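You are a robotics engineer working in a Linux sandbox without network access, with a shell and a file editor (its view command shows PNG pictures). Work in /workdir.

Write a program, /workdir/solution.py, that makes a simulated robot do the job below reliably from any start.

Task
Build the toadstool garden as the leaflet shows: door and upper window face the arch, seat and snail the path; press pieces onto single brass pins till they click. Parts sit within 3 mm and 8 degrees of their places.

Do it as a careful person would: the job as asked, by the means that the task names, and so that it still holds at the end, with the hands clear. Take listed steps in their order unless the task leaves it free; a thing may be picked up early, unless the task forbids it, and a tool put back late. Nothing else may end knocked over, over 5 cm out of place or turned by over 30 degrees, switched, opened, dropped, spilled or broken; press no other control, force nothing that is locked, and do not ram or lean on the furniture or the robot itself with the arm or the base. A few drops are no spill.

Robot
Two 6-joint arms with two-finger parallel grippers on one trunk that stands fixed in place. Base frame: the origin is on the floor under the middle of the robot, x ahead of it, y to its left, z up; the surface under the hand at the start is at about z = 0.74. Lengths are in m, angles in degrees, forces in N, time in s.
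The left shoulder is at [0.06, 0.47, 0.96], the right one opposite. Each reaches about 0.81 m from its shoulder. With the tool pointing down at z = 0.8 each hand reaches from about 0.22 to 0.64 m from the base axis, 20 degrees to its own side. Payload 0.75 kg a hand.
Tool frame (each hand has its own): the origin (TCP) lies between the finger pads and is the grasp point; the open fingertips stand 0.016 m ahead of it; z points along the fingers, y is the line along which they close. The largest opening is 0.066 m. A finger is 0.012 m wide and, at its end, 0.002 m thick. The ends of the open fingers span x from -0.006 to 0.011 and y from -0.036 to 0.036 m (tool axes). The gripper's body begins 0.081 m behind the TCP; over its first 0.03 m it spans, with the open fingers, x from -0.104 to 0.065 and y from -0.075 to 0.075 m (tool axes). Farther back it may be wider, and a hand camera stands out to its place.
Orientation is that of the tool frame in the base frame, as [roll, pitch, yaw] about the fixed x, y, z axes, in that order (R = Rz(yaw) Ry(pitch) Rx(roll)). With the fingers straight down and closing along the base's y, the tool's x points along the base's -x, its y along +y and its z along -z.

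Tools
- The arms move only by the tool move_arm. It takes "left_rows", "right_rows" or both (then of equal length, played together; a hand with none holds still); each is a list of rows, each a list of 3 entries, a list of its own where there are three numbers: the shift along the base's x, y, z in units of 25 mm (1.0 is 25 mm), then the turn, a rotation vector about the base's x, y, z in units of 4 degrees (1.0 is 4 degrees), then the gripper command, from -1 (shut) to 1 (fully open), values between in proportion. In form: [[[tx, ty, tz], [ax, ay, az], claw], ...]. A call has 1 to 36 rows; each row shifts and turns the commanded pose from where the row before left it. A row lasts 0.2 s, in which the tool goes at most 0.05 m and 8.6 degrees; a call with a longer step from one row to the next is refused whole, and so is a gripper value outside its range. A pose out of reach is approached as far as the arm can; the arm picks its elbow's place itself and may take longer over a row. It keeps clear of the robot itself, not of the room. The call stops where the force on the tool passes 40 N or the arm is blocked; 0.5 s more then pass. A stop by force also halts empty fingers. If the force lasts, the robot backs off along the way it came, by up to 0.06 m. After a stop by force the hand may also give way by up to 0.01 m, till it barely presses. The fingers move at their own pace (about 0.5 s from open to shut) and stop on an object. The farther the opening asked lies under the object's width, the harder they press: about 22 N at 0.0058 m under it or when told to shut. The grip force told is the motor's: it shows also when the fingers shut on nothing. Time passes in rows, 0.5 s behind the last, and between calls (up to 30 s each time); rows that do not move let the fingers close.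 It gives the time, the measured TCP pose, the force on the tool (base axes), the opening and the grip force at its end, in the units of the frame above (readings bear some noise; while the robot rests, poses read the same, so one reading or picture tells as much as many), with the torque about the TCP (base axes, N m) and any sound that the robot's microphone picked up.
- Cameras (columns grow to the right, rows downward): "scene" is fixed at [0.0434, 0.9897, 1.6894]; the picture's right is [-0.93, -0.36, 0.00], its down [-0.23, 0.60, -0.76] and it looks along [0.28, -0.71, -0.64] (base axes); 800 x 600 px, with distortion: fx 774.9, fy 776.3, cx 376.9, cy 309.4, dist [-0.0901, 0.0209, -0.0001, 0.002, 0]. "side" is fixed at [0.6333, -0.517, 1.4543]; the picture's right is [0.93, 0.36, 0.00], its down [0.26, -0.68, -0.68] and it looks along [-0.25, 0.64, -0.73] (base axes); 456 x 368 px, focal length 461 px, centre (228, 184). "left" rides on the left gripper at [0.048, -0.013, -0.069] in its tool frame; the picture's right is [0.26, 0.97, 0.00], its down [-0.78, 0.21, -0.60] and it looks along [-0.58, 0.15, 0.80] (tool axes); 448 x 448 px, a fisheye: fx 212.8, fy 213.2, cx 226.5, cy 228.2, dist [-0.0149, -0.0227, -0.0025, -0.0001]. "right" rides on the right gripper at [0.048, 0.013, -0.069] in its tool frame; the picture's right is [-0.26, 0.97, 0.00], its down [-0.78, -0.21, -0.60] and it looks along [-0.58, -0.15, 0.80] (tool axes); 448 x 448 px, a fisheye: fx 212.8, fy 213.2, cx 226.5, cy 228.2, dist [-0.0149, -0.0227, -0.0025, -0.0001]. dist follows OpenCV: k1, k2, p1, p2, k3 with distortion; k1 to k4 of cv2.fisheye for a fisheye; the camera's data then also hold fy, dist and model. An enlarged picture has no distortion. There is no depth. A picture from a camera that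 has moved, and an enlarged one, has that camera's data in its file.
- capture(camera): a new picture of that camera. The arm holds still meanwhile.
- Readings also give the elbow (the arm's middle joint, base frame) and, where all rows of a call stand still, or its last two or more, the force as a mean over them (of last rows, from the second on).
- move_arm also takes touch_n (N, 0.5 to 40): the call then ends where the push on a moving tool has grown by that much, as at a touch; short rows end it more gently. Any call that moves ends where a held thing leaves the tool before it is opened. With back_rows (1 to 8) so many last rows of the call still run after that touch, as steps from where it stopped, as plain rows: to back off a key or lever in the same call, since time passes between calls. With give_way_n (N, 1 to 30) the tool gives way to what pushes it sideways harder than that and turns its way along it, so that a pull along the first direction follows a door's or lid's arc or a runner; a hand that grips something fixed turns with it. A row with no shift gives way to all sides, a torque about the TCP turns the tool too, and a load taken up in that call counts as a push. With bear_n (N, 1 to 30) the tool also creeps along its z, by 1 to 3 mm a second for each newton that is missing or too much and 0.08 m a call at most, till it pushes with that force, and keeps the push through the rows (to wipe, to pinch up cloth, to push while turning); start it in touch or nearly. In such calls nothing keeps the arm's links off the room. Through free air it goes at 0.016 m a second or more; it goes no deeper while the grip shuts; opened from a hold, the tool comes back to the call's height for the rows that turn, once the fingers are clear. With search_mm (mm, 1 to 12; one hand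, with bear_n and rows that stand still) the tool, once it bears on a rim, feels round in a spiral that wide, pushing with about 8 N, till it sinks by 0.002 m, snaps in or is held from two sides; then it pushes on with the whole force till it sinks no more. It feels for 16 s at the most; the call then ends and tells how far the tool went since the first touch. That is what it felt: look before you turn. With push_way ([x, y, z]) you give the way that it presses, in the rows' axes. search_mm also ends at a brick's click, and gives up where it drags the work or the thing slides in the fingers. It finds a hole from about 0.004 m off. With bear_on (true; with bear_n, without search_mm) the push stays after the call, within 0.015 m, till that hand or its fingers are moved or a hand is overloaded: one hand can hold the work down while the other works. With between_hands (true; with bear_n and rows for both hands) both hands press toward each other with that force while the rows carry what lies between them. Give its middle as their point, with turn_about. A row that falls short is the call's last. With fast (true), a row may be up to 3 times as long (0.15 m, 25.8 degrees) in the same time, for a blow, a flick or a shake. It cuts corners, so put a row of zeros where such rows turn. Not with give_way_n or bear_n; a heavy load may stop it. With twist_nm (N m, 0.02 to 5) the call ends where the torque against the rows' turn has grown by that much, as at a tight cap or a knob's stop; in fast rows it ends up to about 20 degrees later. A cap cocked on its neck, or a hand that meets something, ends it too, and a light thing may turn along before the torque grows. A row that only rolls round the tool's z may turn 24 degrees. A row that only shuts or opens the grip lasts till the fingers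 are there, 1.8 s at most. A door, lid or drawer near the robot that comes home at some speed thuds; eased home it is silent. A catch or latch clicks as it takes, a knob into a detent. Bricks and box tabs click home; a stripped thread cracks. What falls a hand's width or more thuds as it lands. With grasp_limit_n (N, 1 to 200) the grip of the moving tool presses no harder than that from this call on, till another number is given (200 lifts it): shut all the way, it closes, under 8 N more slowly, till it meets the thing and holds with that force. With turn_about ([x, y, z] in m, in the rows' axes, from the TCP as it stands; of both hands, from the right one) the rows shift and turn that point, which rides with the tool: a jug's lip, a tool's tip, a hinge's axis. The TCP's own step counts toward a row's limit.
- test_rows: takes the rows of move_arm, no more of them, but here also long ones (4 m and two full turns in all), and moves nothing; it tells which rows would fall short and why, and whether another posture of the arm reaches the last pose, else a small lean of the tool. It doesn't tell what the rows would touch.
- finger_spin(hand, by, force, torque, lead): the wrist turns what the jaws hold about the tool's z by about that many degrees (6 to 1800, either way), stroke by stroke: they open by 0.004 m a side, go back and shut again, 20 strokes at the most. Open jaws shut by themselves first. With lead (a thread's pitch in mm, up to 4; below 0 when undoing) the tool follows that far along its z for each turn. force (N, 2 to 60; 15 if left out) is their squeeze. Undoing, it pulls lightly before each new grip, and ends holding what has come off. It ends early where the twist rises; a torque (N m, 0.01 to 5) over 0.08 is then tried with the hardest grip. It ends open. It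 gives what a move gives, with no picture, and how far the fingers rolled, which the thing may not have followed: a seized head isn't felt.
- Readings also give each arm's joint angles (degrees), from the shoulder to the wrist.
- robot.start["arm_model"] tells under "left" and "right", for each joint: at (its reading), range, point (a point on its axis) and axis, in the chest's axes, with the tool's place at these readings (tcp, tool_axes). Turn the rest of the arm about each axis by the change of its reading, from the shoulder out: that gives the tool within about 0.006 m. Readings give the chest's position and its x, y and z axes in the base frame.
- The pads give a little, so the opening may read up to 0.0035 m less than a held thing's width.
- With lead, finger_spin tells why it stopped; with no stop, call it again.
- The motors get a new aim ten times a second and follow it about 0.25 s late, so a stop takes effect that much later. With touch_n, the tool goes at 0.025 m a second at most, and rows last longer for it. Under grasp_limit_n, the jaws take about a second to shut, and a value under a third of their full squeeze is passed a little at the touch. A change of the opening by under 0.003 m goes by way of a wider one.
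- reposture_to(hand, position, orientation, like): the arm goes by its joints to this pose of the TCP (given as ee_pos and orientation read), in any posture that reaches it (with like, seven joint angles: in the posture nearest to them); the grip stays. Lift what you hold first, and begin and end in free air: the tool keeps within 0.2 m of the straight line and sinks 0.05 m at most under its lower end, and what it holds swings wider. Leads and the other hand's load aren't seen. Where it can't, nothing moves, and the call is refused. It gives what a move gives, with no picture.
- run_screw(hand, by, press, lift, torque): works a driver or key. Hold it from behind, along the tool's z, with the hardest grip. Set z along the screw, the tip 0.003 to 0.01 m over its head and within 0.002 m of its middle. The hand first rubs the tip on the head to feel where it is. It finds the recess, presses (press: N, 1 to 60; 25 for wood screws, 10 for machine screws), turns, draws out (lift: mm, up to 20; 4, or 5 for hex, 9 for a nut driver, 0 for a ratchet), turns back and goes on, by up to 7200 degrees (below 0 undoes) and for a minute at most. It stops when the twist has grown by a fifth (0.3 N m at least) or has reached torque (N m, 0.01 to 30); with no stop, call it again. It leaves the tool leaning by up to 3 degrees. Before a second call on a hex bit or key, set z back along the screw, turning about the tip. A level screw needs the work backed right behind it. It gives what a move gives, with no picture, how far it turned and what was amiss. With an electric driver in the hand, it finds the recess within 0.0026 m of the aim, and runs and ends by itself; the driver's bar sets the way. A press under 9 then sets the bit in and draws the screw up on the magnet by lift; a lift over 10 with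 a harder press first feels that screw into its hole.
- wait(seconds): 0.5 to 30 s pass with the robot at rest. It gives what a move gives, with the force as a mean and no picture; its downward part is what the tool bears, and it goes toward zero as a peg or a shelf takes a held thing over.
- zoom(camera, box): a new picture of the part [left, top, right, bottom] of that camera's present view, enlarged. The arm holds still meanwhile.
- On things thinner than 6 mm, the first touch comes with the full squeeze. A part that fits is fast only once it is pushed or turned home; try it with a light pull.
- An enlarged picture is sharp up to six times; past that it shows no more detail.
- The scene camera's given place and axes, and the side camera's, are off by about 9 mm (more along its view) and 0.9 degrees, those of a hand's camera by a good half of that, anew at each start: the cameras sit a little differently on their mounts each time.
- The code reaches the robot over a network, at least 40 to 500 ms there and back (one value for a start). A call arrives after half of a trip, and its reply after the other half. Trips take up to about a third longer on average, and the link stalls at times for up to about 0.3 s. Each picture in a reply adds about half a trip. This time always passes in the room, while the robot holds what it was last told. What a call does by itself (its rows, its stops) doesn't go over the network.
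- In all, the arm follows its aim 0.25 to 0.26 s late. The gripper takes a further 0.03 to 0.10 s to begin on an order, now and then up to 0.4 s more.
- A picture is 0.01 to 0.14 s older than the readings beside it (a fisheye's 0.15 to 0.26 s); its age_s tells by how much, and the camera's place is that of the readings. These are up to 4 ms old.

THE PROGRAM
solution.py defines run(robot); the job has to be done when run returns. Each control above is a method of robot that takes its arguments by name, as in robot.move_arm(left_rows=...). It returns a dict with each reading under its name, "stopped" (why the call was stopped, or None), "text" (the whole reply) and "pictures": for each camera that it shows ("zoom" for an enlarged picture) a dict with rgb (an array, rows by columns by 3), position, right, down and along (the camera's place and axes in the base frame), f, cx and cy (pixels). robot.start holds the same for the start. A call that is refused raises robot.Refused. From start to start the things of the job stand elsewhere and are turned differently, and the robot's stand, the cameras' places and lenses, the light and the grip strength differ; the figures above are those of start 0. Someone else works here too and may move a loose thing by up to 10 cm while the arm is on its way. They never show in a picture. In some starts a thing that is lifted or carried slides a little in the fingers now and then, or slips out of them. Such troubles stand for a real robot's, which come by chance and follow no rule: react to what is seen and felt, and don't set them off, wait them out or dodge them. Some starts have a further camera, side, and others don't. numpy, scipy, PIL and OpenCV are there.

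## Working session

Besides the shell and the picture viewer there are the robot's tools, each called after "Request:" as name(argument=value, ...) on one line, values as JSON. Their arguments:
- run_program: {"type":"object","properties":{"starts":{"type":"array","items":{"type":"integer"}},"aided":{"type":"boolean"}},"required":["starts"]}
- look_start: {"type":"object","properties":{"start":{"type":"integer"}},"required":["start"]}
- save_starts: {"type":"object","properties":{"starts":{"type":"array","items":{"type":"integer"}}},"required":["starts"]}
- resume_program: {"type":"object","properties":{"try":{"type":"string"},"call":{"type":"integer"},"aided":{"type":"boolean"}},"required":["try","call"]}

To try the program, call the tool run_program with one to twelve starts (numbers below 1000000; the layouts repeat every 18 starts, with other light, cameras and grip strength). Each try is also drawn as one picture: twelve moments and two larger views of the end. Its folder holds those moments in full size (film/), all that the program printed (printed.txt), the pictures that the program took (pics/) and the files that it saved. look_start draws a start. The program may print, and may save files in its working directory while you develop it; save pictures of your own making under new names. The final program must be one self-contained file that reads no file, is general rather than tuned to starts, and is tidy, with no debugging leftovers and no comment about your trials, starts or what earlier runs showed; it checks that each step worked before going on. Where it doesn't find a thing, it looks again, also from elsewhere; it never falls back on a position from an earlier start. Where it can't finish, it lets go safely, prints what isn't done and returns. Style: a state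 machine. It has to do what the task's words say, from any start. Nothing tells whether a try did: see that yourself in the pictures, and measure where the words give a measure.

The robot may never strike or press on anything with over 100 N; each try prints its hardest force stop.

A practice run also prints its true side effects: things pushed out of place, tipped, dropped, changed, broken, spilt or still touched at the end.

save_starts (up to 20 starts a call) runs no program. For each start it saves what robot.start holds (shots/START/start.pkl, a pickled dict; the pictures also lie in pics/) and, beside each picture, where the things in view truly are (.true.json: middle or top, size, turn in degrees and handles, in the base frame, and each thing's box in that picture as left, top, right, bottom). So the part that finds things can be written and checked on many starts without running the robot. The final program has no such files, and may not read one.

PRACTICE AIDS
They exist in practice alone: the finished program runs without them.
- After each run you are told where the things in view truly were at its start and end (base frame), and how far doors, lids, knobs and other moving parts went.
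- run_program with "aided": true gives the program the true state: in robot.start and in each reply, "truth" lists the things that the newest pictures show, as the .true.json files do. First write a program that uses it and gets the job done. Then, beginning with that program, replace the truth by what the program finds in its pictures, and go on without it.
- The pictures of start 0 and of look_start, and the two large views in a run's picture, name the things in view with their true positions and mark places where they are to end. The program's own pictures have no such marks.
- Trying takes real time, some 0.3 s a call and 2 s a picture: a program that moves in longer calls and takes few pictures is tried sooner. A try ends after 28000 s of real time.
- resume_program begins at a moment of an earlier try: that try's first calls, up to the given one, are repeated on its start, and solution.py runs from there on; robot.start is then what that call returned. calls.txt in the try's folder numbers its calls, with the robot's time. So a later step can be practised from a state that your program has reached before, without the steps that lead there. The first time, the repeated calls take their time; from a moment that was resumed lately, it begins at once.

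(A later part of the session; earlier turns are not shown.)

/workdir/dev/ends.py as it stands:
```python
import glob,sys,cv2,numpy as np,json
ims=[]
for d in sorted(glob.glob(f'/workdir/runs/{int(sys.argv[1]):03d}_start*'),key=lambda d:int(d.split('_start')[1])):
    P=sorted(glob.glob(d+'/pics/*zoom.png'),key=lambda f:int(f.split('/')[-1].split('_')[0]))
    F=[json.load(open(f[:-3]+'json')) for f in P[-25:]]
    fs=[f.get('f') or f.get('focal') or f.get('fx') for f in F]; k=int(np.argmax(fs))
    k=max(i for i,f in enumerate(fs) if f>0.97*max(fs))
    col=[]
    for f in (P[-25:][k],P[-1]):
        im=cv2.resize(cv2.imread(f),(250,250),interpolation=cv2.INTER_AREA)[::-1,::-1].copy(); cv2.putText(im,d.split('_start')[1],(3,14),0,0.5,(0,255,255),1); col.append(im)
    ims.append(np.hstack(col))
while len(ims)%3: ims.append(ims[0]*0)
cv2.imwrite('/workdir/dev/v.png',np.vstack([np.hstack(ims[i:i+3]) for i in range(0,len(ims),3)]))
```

View /workdir/runs/034_start121/film.png

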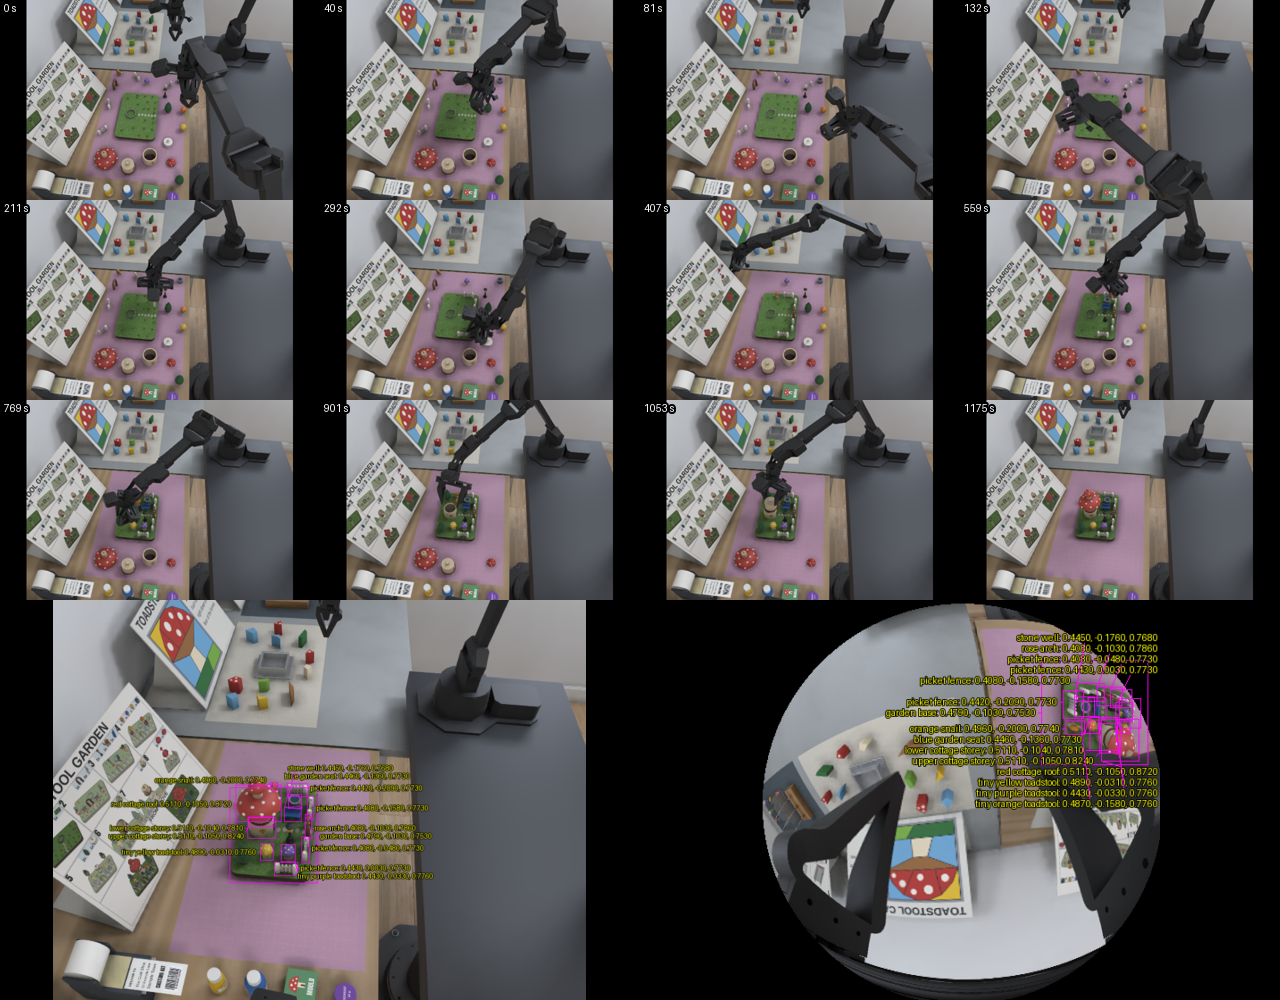

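View /workdir/dev/v.png

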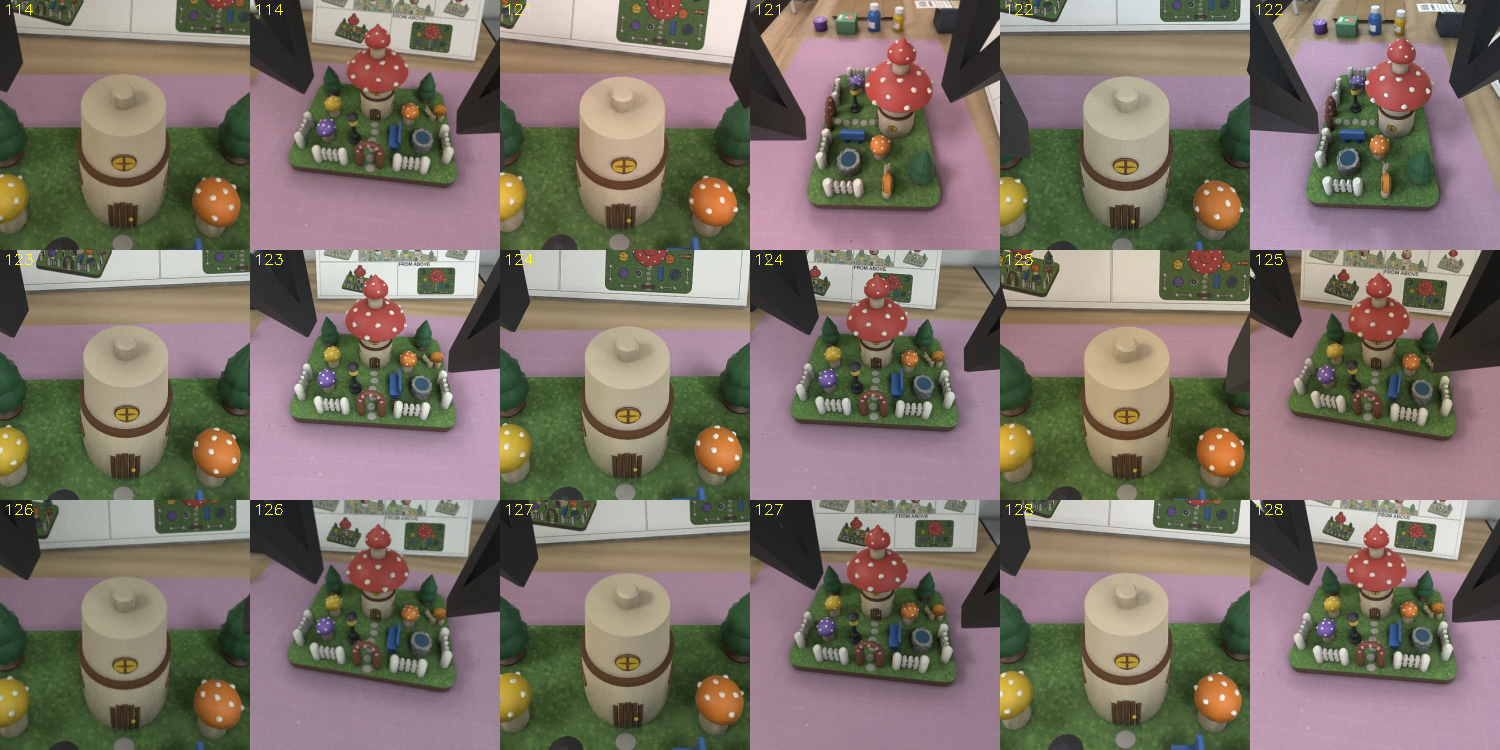

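Request:
run_program(starts=[129,130,131,132,133,134,135,136,137])

```text
start 129: the program ran to its end; ended at 1102 s after 866 calls; force stops 0; side effects: none; picture: runs/035_start129/film.png
truly, at the start (base frame, m): garden base middle [0.458, 0.012, 0.753], turned -86.0 degrees; picket fence middle [0.587, -0.269, 0.755], turned 100.0 degrees; picket fence middle [0.602, 0.121, 0.755], turned 141.0 degrees; picket fence middle [0.313, -0.248, 0.755], turned -156.0 degrees; picket fence middle [0.318, -0.087, 0.755], turned -3.0 degrees; rose arch middle [0.601, -0.041, 0.768], turned -72.0 degrees; blue garden seat middle [0.331, -0.145, 0.755], turned 89.0 degrees; orange snail middle [0.629, -0.127, 0.756], turned -64.0 degrees; battery tea light middle [0.326, 0.19, 0.757], turned -97.0 degrees; lower cottage storey middle [0.402, 0.21, 0.763], turned -63.0 degrees; upper cottage storey middle [0.487, 0.228, 0.767], turned -114.0 degrees; red cottage roof middle [0.593, 0.248, 0.771], turned -87.0 degrees; stone well middle [0.624, -0.188, 0.75], turned -104.0 degrees; tiny yellow toadstool middle [0.388, -0.204, 0.758], turned 133.0 degrees; tiny purple toadstool middle [0.315, -0.199, 0.758], turned 122.0 degrees; tiny orange toadstool middle [0.458, -0.198, 0.758], turned -121.0 degrees
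truly, at the end (base frame, m): garden base middle [0.458, 0.012, 0.753], turned -86.0 degrees; picket fence middle [0.39, -0.048, 0.773], turned 93.0 degrees; picket fence middle [0.384, 0.062, 0.773], turned 94.0 degrees; picket fence middle [0.415, 0.115, 0.773], turned 4.0 degrees; picket fence middle [0.429, -0.096, 0.773], turned 4.0 degrees; rose arch middle [0.387, 0.007, 0.786], turned -86.0 degrees; blue garden seat middle [0.427, -0.024, 0.773], turned -176.0 degrees; orange snail middle [0.481, -0.084, 0.774], turned -87.0 degrees; battery tea light middle [0.49, 0.014, 0.775], turned 9.0 degrees; lower cottage storey middle [0.491, 0.014, 0.781], turned -83.0 degrees; upper cottage storey middle [0.49, 0.014, 0.824], turned -86.0 degrees; red cottage roof middle [0.49, 0.014, 0.872], turned -128.0 degrees; stone well middle [0.429, -0.063, 0.768], turned -38.0 degrees; tiny yellow toadstool middle [0.463, 0.084, 0.776], turned 179.0 degrees; tiny purple toadstool middle [0.417, 0.079, 0.776], turned 108.0 degrees; tiny orange toadstool middle [0.469, -0.043, 0.776], turned -157.0 degrees
the garden is built

start 130: the program ran to its end; ended at 1044 s after 830 calls; force stops 0; side effects: none; picture: runs/035_start130/film.png
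truly, at the start (base frame, m): garden base middle [0.476, 0.07, 0.753], turned 89.0 degrees; picket fence middle [0.632, -0.169, 0.755], turned 120.0 degrees; picket fence middle [0.547, -0.189, 0.755], turned -136.0 degrees; picket fence middle [0.631, 0.144, 0.755], turned 12.0 degrees; picket fence middle [0.371, -0.105, 0.755], turned -93.0 degrees; rose arch middle [0.503, -0.121, 0.768], turned -113.0 degrees; blue garden seat middle [0.405, -0.182, 0.755], turned 36.0 degrees; orange snail middle [0.657, -0.077, 0.756], turned 75.0 degrees; battery tea light middle [0.272, 0.097, 0.757], turned -102.0 degrees; lower cottage storey middle [0.406, 0.245, 0.763], turned -80.0 degrees; upper cottage storey middle [0.498, 0.301, 0.767], turned -131.0 degrees; red cottage roof middle [0.618, 0.28, 0.771], turned -73.0 degrees; stone well middle [0.434, -0.133, 0.75], turned -102.0 degrees; tiny yellow toadstool middle [0.352, 0.058, 0.758], turned -104.0 degrees; tiny purple toadstool middle [0.297, -0.146, 0.758], turned -131.0 degrees; tiny orange toadstool middle [0.3, 0.191, 0.758], turned -56.0 degrees
truly, at the end (base frame, m): garden base middle [0.476, 0.07, 0.753], turned 89.0 degrees; picket fence middle [0.548, 0.124, 0.773], turned 89.0 degrees; picket fence middle [0.51, -0.037, 0.773], turned 179.0 degrees; picket fence middle [0.546, 0.014, 0.773], turned -91.0 degrees; picket fence middle [0.512, 0.175, 0.773], turned -1.0 degrees; rose arch middle [0.546, 0.069, 0.786], turned -91.0 degrees; blue garden seat middle [0.509, 0.103, 0.773], turned -2.0 degrees; orange snail middle [0.459, 0.166, 0.774], turned 89.0 degrees; battery tea light middle [0.444, 0.07, 0.775], turned 46.0 degrees; lower cottage storey middle [0.443, 0.071, 0.781], turned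 89.0 degrees; upper cottage storey middle [0.443, 0.071, 0.824], turned 89.0 degrees; red cottage roof middle [0.443, 0.071, 0.872], turned -104.0 degrees; stone well middle [0.51, 0.142, 0.768], turned -111.0 degrees; tiny yellow toadstool middle [0.465, -0.002, 0.776], turned -123.0 degrees; tiny purple toadstool middle [0.511, -0.001, 0.776], turned -176.0 degrees; tiny orange toadstool middle [0.468, 0.125, 0.776], turned -69.0 degrees
the garden is built

start 131: the program ran to its end; ended at 871 s after 716 calls; force stops 0; side effects: none; picture: runs/035_start131/film.png
truly, at the start (base frame, m): garden base middle [0.487, -0.077, 0.753], turned -178.0 degrees; picket fence middle [0.709, -0.314, 0.755], turned -129.0 degrees; picket fence middle [0.656, -0.23, 0.755], turned 94.0 degrees; picket fence middle [0.426, -0.268, 0.755], turned 76.0 degrees; picket fence middle [0.479, -0.243, 0.755], turned -115.0 degrees; rose arch middle [0.597, -0.28, 0.768], turned -84.0 degrees; blue garden seat middle [0.49, -0.341, 0.755], turned -51.0 degrees; orange snail middle [0.574, -0.218, 0.756], turned -92.0 degrees; battery tea light middle [0.318, 0.142, 0.757], turned -91.0 degrees; lower cottage storey middle [0.394, 0.066, 0.763], turned -76.0 degrees; upper cottage storey middle [0.425, 0.158, 0.767], turned -101.0 degrees; red cottage roof middle [0.618, 0.077, 0.771], turned -92.0 degrees; stone well middle [0.283, -0.262, 0.75], turned -46.0 degrees; tiny yellow toadstool middle [0.288, -0.315, 0.758], turned 20.0 degrees; tiny purple toadstool middle [0.337, -0.356, 0.758], turned -176.0 degrees; tiny orange toadstool middle [0.574, -0.338, 0.758], turned 130.0 degrees
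truly, at the end (base frame, m): garden base middle [0.486, -0.078, 0.753], turned -178.0 degrees; picket fence middle [0.539, -0.005, 0.773], turned -179.0 degrees; picket fence middle [0.591, -0.038, 0.773], turned 91.0 degrees; picket fence middle [0.429, -0.008, 0.773], turned 2.0 degrees; picket fence middle [0.379, -0.045, 0.773], turned -89.0 degrees; rose arch middle [0.484, -0.006, 0.786], turned -178.0 degrees; blue garden seat middle [0.452, -0.046, 0.773], turned 92.0 degrees; orange snail middle [0.39, -0.098, 0.774], turned -178.0 degrees; battery tea light middle [0.487, -0.109, 0.775], turned -92.0 degrees; lower cottage storey middle [0.487, -0.11, 0.781], turned -178.0 degrees; upper cottage storey middle [0.487, -0.109, 0.824], turned -178.0 degrees; red cottage roof middle [0.487, -0.109, 0.872], turned -90.0 degrees; stone well middle [0.412, -0.046, 0.768], turned -106.0 degrees; tiny yellow toadstool middle [0.559, -0.085, 0.776], turned -35.0 degrees; tiny purple toadstool middle [0.555, -0.039, 0.776], turned -141.0 degrees; tiny orange toadstool middle [0.432, -0.087, 0.776], turned 157.0 degrees
the garden is built

start 132: the program ran to its end; ended at 1208 s after 845 calls; force stops 0; side effects: none; picture: runs/035_start132/film.png
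truly, at the start (base frame, m): garden base middle [0.482, 0.062, 0.753], turned -90.0 degrees; picket fence middle [0.336, -0.148, 0.755], turned -14.0 degrees; picket fence middle [0.403, -0.161, 0.755], turned 48.0 degrees; picket fence middle [0.64, 0.05, 0.755], turned -79.0 degrees; picket fence middle [0.355, 0.013, 0.755], turned 127.0 degrees; rose arch middle [0.487, -0.122, 0.768], turned -84.0 degrees; blue garden seat middle [0.498, -0.191, 0.755], turned 101.0 degrees; orange snail middle [0.366, 0.075, 0.756], turned -85.0 degrees; battery tea light middle [0.416, 0.321, 0.757], turned -167.0 degrees; lower cottage storey middle [0.383, 0.245, 0.763], turned -58.0 degrees; upper cottage storey middle [0.512, 0.319, 0.767], turned -101.0 degrees; red cottage roof middle [0.621, 0.26, 0.771], turned -177.0 degrees; stone well middle [0.372, -0.097, 0.75], turned -59.0 degrees; tiny yellow toadstool middle [0.611, -0.158, 0.758], turned 107.0 degrees; tiny purple toadstool middle [0.661, -0.195, 0.758], turned -87.0 degrees; tiny orange toadstool middle [0.64, -0.044, 0.758], turned -56.0 degrees
truly, at the end (base frame, m): garden base middle [0.481, 0.062, 0.753], turned -90.0 degrees; picket fence middle [0.445, -0.044, 0.773], turned 0.0 degrees; picket fence middle [0.41, 0.006, 0.773], turned 90.0 degrees; picket fence middle [0.445, 0.168, 0.773], turned 0.0 degrees; picket fence middle [0.41, 0.117, 0.773], turned 90.0 degrees; rose arch middle [0.41, 0.062, 0.786], turned -89.0 degrees; blue garden seat middle [0.448, 0.029, 0.773], turned 180.0 degrees; orange snail middle [0.498, -0.035, 0.774], turned -89.0 degrees; battery tea light middle [0.514, 0.062, 0.775], turned 70.0 degrees; lower cottage storey middle [0.512, 0.062, 0.781], turned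 -89.0 degrees; upper cottage storey middle [0.511, 0.063, 0.824], turned -91.0 degrees; red cottage roof middle [0.511, 0.063, 0.872], turned 167.0 degrees; stone well middle [0.447, -0.011, 0.768], turned 17.0 degrees; tiny yellow toadstool middle [0.491, 0.134, 0.776], turned 177.0 degrees; tiny purple toadstool middle [0.445, 0.132, 0.776], turned -84.0 degrees; tiny orange toadstool middle [0.489, 0.007, 0.776], turned 4.0 degrees
the garden is built

start 133: the program ran to its end; ended at 1062 s after 736 calls; force stops 0; side effects: none; picture: runs/035_start133/film.png
truly, at the start (base frame, m): garden base middle [0.482, 0.012, 0.753], turned -90.0 degrees; picket fence middle [0.605, -0.178, 0.755], turned -84.0 degrees; picket fence middle [0.467, -0.247, 0.755], turned 20.0 degrees; picket fence middle [0.605, -0.087, 0.755], turned 75.0 degrees; picket fence middle [0.306, -0.216, 0.755], turned 129.0 degrees; rose arch middle [0.53, -0.147, 0.768], turned -81.0 degrees; blue garden seat middle [0.549, -0.281, 0.755], turned -93.0 degrees; orange snail middle [0.426, -0.14, 0.756], turned -137.0 degrees; battery tea light middle [0.49, 0.208, 0.757], turned 59.0 degrees; lower cottage storey middle [0.344, 0.015, 0.763], turned 16.0 degrees; upper cottage storey middle [0.365, 0.211, 0.767], turned 139.0 degrees; red cottage roof middle [0.603, 0.258, 0.771], turned 4.0 degrees; stone well middle [0.391, -0.205, 0.75], turned -54.0 degrees; tiny yellow toadstool middle [0.344, -0.08, 0.758], turned -179.0 degrees; tiny purple toadstool middle [0.544, -0.223, 0.758], turned -116.0 degrees; tiny orange toadstool middle [0.607, 0.025, 0.758], turned 13.0 degrees
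truly, at the end (base frame, m): garden base middle [0.481, 0.012, 0.753], turned -90.0 degrees; picket fence middle [0.446, 0.118, 0.773], turned 0.0 degrees; picket fence middle [0.41, -0.043, 0.773], turned 90.0 degrees; picket fence middle [0.41, 0.066, 0.773], turned 90.0 degrees; picket fence middle [0.445, -0.095, 0.773], turned 0.0 degrees; rose arch middle [0.41, 0.011, 0.786], turned -91.0 degrees; blue garden seat middle [0.448, -0.022, 0.773], turned 180.0 degrees; orange snail middle [0.498, -0.085, 0.774], turned -90.0 degrees; battery tea light middle [0.513, 0.011, 0.775], turned 73.0 degrees; lower cottage storey middle [0.512, 0.012, 0.781], turned -89.0 degrees; upper cottage storey middle [0.512, 0.012, 0.824], turned -90.0 degrees; red cottage roof middle [0.513, 0.011, 0.872], turned -41.0 degrees; stone well middle [0.447, -0.061, 0.768], turned 3.0 degrees; tiny yellow toadstool middle [0.491, 0.084, 0.776], turned -145.0 degrees; tiny purple toadstool middle [0.445, 0.082, 0.776], turned -12.0 degrees; tiny orange toadstool middle [0.489, -0.043, 0.776], turned 81.0 degrees
the garden is built

start 134: the program ran to its end; ended at 938 s after 785 calls; force stops 0; side effects: none; picture: runs/035_start134/film.png
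truly, at the start (base frame, m): garden base middle [0.47, -0.099, 0.753], turned -89.0 degrees; picket fence middle [0.542, -0.284, 0.755], turned -153.0 degrees; picket fence middle [0.605, -0.135, 0.755], turned -176.0 degrees; picket fence middle [0.68, -0.268, 0.755], turned 84.0 degrees; picket fence middle [0.723, -0.301, 0.755], turned -50.0 degrees; rose arch middle [0.594, -0.203, 0.768], turned -75.0 degrees; blue garden seat middle [0.586, -0.34, 0.755], turned -130.0 degrees; orange snail middle [0.486, -0.277, 0.756], turned 51.0 degrees; battery tea light middle [0.292, 0.161, 0.757], turned -133.0 degrees; lower cottage storey middle [0.397, 0.143, 0.763], turned -67.0 degrees; upper cottage storey middle [0.485, 0.142, 0.767], turned -110.0 degrees; red cottage roof middle [0.585, 0.13, 0.771], turned -92.0 degrees; stone well middle [0.357, -0.252, 0.75], turned -85.0 degrees; tiny yellow toadstool middle [0.427, -0.265, 0.758], turned -28.0 degrees; tiny purple toadstool middle [0.326, -0.171, 0.758], turned -133.0 degrees; tiny orange toadstool middle [0.282, -0.25, 0.758], turned 111.0 degrees
truly, at the end (base frame, m): garden base middle [0.47, -0.099, 0.753], turned -89.0 degrees; picket fence middle [0.398, -0.046, 0.773], turned -90.0 degrees; picket fence middle [0.436, -0.207, 0.773], turned -179.0 degrees; picket fence middle [0.432, 0.006, 0.773], turned 1.0 degrees; picket fence middle [0.4, -0.156, 0.773], turned -90.0 degrees; rose arch middle [0.399, -0.1, 0.786], turned -89.0 degrees; blue garden seat middle [0.437, -0.133, 0.773], turned -179.0 degrees; orange snail middle [0.489, -0.196, 0.774], turned -88.0 degrees; battery tea light middle [0.501, -0.099, 0.775], turned -15.0 degrees; lower cottage storey middle [0.501, -0.099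, 0.781], turned -88.0 degrees; upper cottage storey middle [0.501, -0.099, 0.824], turned -86.0 degrees; red cottage roof middle [0.501, -0.099, 0.872], turned -147.0 degrees; stone well middle [0.437, -0.173, 0.768], turned -22.0 degrees; tiny yellow toadstool middle [0.478, -0.027, 0.776], turned 16.0 degrees; tiny purple toadstool middle [0.432, -0.03, 0.776], turned -93.0 degrees; tiny orange toadstool middle [0.479, -0.154, 0.776], turned 17.0 degrees
the garden is built

start 135: the program ran to its end; ended at 996 s after 808 calls; force stops 0; side effects: none; picture: runs/035_start135/film.png
truly, at the start (base frame, m): garden base middle [0.487, 0.029, 0.753], turned -91.0 degrees; picket fence middle [0.636, -0.173, 0.755], turned 133.0 degrees; picket fence middle [0.666, -0.268, 0.755], turned -4.0 degrees; picket fence middle [0.572, -0.173, 0.755], turned 78.0 degrees; picket fence middle [0.295, -0.042, 0.755], turned -167.0 degrees; rose arch middle [0.52, -0.202, 0.768], turned -97.0 degrees; blue garden seat middle [0.317, -0.089, 0.755], turned 160.0 degrees; orange snail middle [0.352, -0.029, 0.756], turned 8.0 degrees; battery tea light middle [0.311, 0.179, 0.757], turned -77.0 degrees; lower cottage storey middle [0.392, 0.223, 0.763], turned -172.0 degrees; upper cottage storey middle [0.648, 0.04, 0.767], turned -15.0 degrees; red cottage roof middle [0.602, 0.246, 0.771], turned 165.0 degrees; stone well middle [0.433, -0.233, 0.75], turned -1.0 degrees; tiny yellow toadstool middle [0.404, -0.179, 0.758], turned -163.0 degrees; tiny purple toadstool middle [0.355, -0.26, 0.758], turned -136.0 degrees; tiny orange toadstool middle [0.282, 0.115, 0.758], turned 80.0 degrees
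truly, at the end (base frame, m): garden base middle [0.487, 0.03, 0.753], turned -91.0 degrees; picket fence middle [0.453, 0.136, 0.773], turned 0.0 degrees; picket fence middle [0.415, -0.025, 0.773], turned 89.0 degrees; picket fence middle [0.45, -0.076, 0.773], turned -1.0 degrees; picket fence middle [0.416, 0.086, 0.773], turned 89.0 degrees; rose arch middle [0.416, 0.03, 0.786], turned -91.0 degrees; blue garden seat middle [0.453, -0.003, 0.773], turned 179.0 degrees; orange snail middle [0.503, -0.067, 0.774], turned -91.0 degrees; battery tea light middle [0.518, 0.029, 0.775], turned -3.0 degrees; lower cottage storey middle [0.518, 0.03, 0.781], turned -90.0 degrees; upper cottage storey middle [0.518, 0.03, 0.824], turned -89.0 degrees; red cottage roof middle [0.518, 0.03, 0.872], turned 163.0 degrees; stone well middle [0.452, -0.043, 0.768], turned 16.0 degrees; tiny yellow toadstool middle [0.498, 0.101, 0.776], turned -119.0 degrees; tiny purple toadstool middle [0.452, 0.1, 0.776], turned 170.0 degrees; tiny orange toadstool middle [0.494, -0.026, 0.776], turned -148.0 degrees
the garden is built

start 136: the program ran to its end; ended at 929 s after 699 calls; force stops 0; side effects: none; picture: runs/035_start136/film.png
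truly, at the start (base frame, m): garden base middle [0.482, -0.088, 0.753], turned -90.0 degrees; picket fence middle [0.51, -0.318, 0.755], turned -105.0 degrees; picket fence middle [0.423, -0.258, 0.755], turned 13.0 degrees; picket fence middle [0.32, -0.272, 0.755], turned -53.0 degrees; picket fence middle [0.605, -0.162, 0.755], turned 128.0 degrees; rose arch middle [0.546, -0.304, 0.768], turned -91.0 degrees; blue garden seat middle [0.594, -0.345, 0.755], turned 129.0 degrees; orange snail middle [0.292, -0.003, 0.756], turned 14.0 degrees; battery tea light middle [0.326, -0.069, 0.757], turned 159.0 degrees; lower cottage storey middle [0.389, 0.12, 0.763], turned -83.0 degrees; upper cottage storey middle [0.482, 0.116, 0.767], turned -98.0 degrees; red cottage roof middle [0.587, 0.139, 0.771], turned -88.0 degrees; stone well middle [0.276, 0.054, 0.75], turned 3.0 degrees; tiny yellow toadstool middle [0.274, -0.141, 0.758], turned 120.0 degrees; tiny purple toadstool middle [0.291, -0.197, 0.758], turned 33.0 degrees; tiny orange toadstool middle [0.326, -0.336, 0.758], turned 174.0 degrees
truly, at the end (base frame, m): garden base middle [0.482, -0.088, 0.753], turned -90.0 degrees; picket fence middle [0.411, -0.033, 0.773], turned -91.0 degrees; picket fence middle [0.445, -0.194, 0.773], turned 0.0 degrees; picket fence middle [0.411, -0.143, 0.773], turned -91.0 degrees; picket fence middle [0.445, 0.018, 0.773], turned 179.0 degrees; rose arch middle [0.41, -0.088, 0.786], turned -91.0 degrees; blue garden seat middle [0.449, -0.121, 0.773], turned -180.0 degrees; orange snail middle [0.499, -0.184, 0.774], turned -90.0 degrees; battery tea light middle [0.514, -0.088, 0.775], turned 109.0 degrees; lower cottage storey middle [0.514, -0.087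, 0.781], turned -90.0 degrees; upper cottage storey middle [0.513, -0.087, 0.824], turned -87.0 degrees; red cottage roof middle [0.513, -0.087, 0.872], turned -133.0 degrees; stone well middle [0.448, -0.161, 0.768], turned -10.0 degrees; tiny yellow toadstool middle [0.492, -0.016, 0.776], turned -10.0 degrees; tiny purple toadstool middle [0.446, -0.018, 0.776], turned 19.0 degrees; tiny orange toadstool middle [0.49, -0.143, 0.776], turned 117.0 degrees
the garden is built

start 137: the program ran to its end; ended at 973 s after 774 calls; force stops 0; side effects: none; picture: runs/035_start137/film.png
truly, at the start (base frame, m): garden base middle [0.482, 0.112, 0.753], turned -90.0 degrees; picket fence middle [0.583, -0.14, 0.755], turned -18.0 degrees; picket fence middle [0.6, 0.216, 0.755], turned -100.0 degrees; picket fence middle [0.488, -0.123, 0.755], turned 110.0 degrees; picket fence middle [0.638, 0.105, 0.755], turned 90.0 degrees; rose arch middle [0.557, -0.076, 0.768], turned -79.0 degrees; blue garden seat middle [0.653, -0.074, 0.755], turned -179.0 degrees; orange snail middle [0.438, -0.055, 0.756], turned 91.0 degrees; battery tea light middle [0.286, 0.133, 0.757], turned -168.0 degrees; lower cottage storey middle [0.412, 0.32, 0.763], turned -73.0 degrees; upper cottage storey middle [0.533, 0.307, 0.767], turned -98.0 degrees; red cottage roof middle [0.653, 0.315, 0.771], turned -86.0 degrees; stone well middle [0.289, 0.06, 0.75], turned 59.0 degrees; tiny yellow toadstool middle [0.308, -0.043, 0.758], turned 88.0 degrees; tiny purple toadstool middle [0.363, 0.064, 0.758], turned 83.0 degrees; tiny orange toadstool middle [0.297, 0.202, 0.758], turned -56.0 degrees
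truly, at the end (base frame, m): garden base middle [0.482, 0.112, 0.753], turned -90.0 degrees; picket fence middle [0.446, 0.218, 0.773], turned -180.0 degrees; picket fence middle [0.411, 0.057, 0.773], turned -89.0 degrees; picket fence middle [0.445, 0.006, 0.773], turned 0.0 degrees; picket fence middle [0.411, 0.167, 0.773], turned -89.0 degrees; rose arch middle [0.411, 0.112, 0.786], turned -91.0 degrees; blue garden seat middle [0.449, 0.079, 0.773], turned 179.0 degrees; orange snail middle [0.499, 0.016, 0.774], turned -90.0 degrees; battery tea light middle [0.514, 0.112, 0.775], turned -62.0 degrees; lower cottage storey middle [0.513, 0.112, 0.781], turned -89.0 degrees; upper cottage storey middle [0.513, 0.112, 0.824], turned -89.0 degrees; red cottage roof middle [0.513, 0.112, 0.872], turned -116.0 degrees; stone well middle [0.448, 0.039, 0.768], turned 114.0 degrees; tiny yellow toadstool middle [0.492, 0.184, 0.776], turned 134.0 degrees; tiny purple toadstool middle [0.446, 0.182, 0.776], turned 67.0 degrees; tiny orange toadstool middle [0.49, 0.057, 0.776], turned 18.0 degrees
the garden is built
```

```bash
cd /workdir; python dev/ends.py 035; md5sum solution.py runs/035_start129/solution.py; cat runs/035_start13[0-7]/printed.txt
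```

```text
984146d64a239bf7bbc2efbe7ac915bd  solution.py
984146d64a239bf7bbc2efbe7ac915bd  runs/035_start129/solution.py
the garden is built
the garden is built
the garden is built
the garden is built
the garden is built
the garden is built
the garden is built
the garden is built
```

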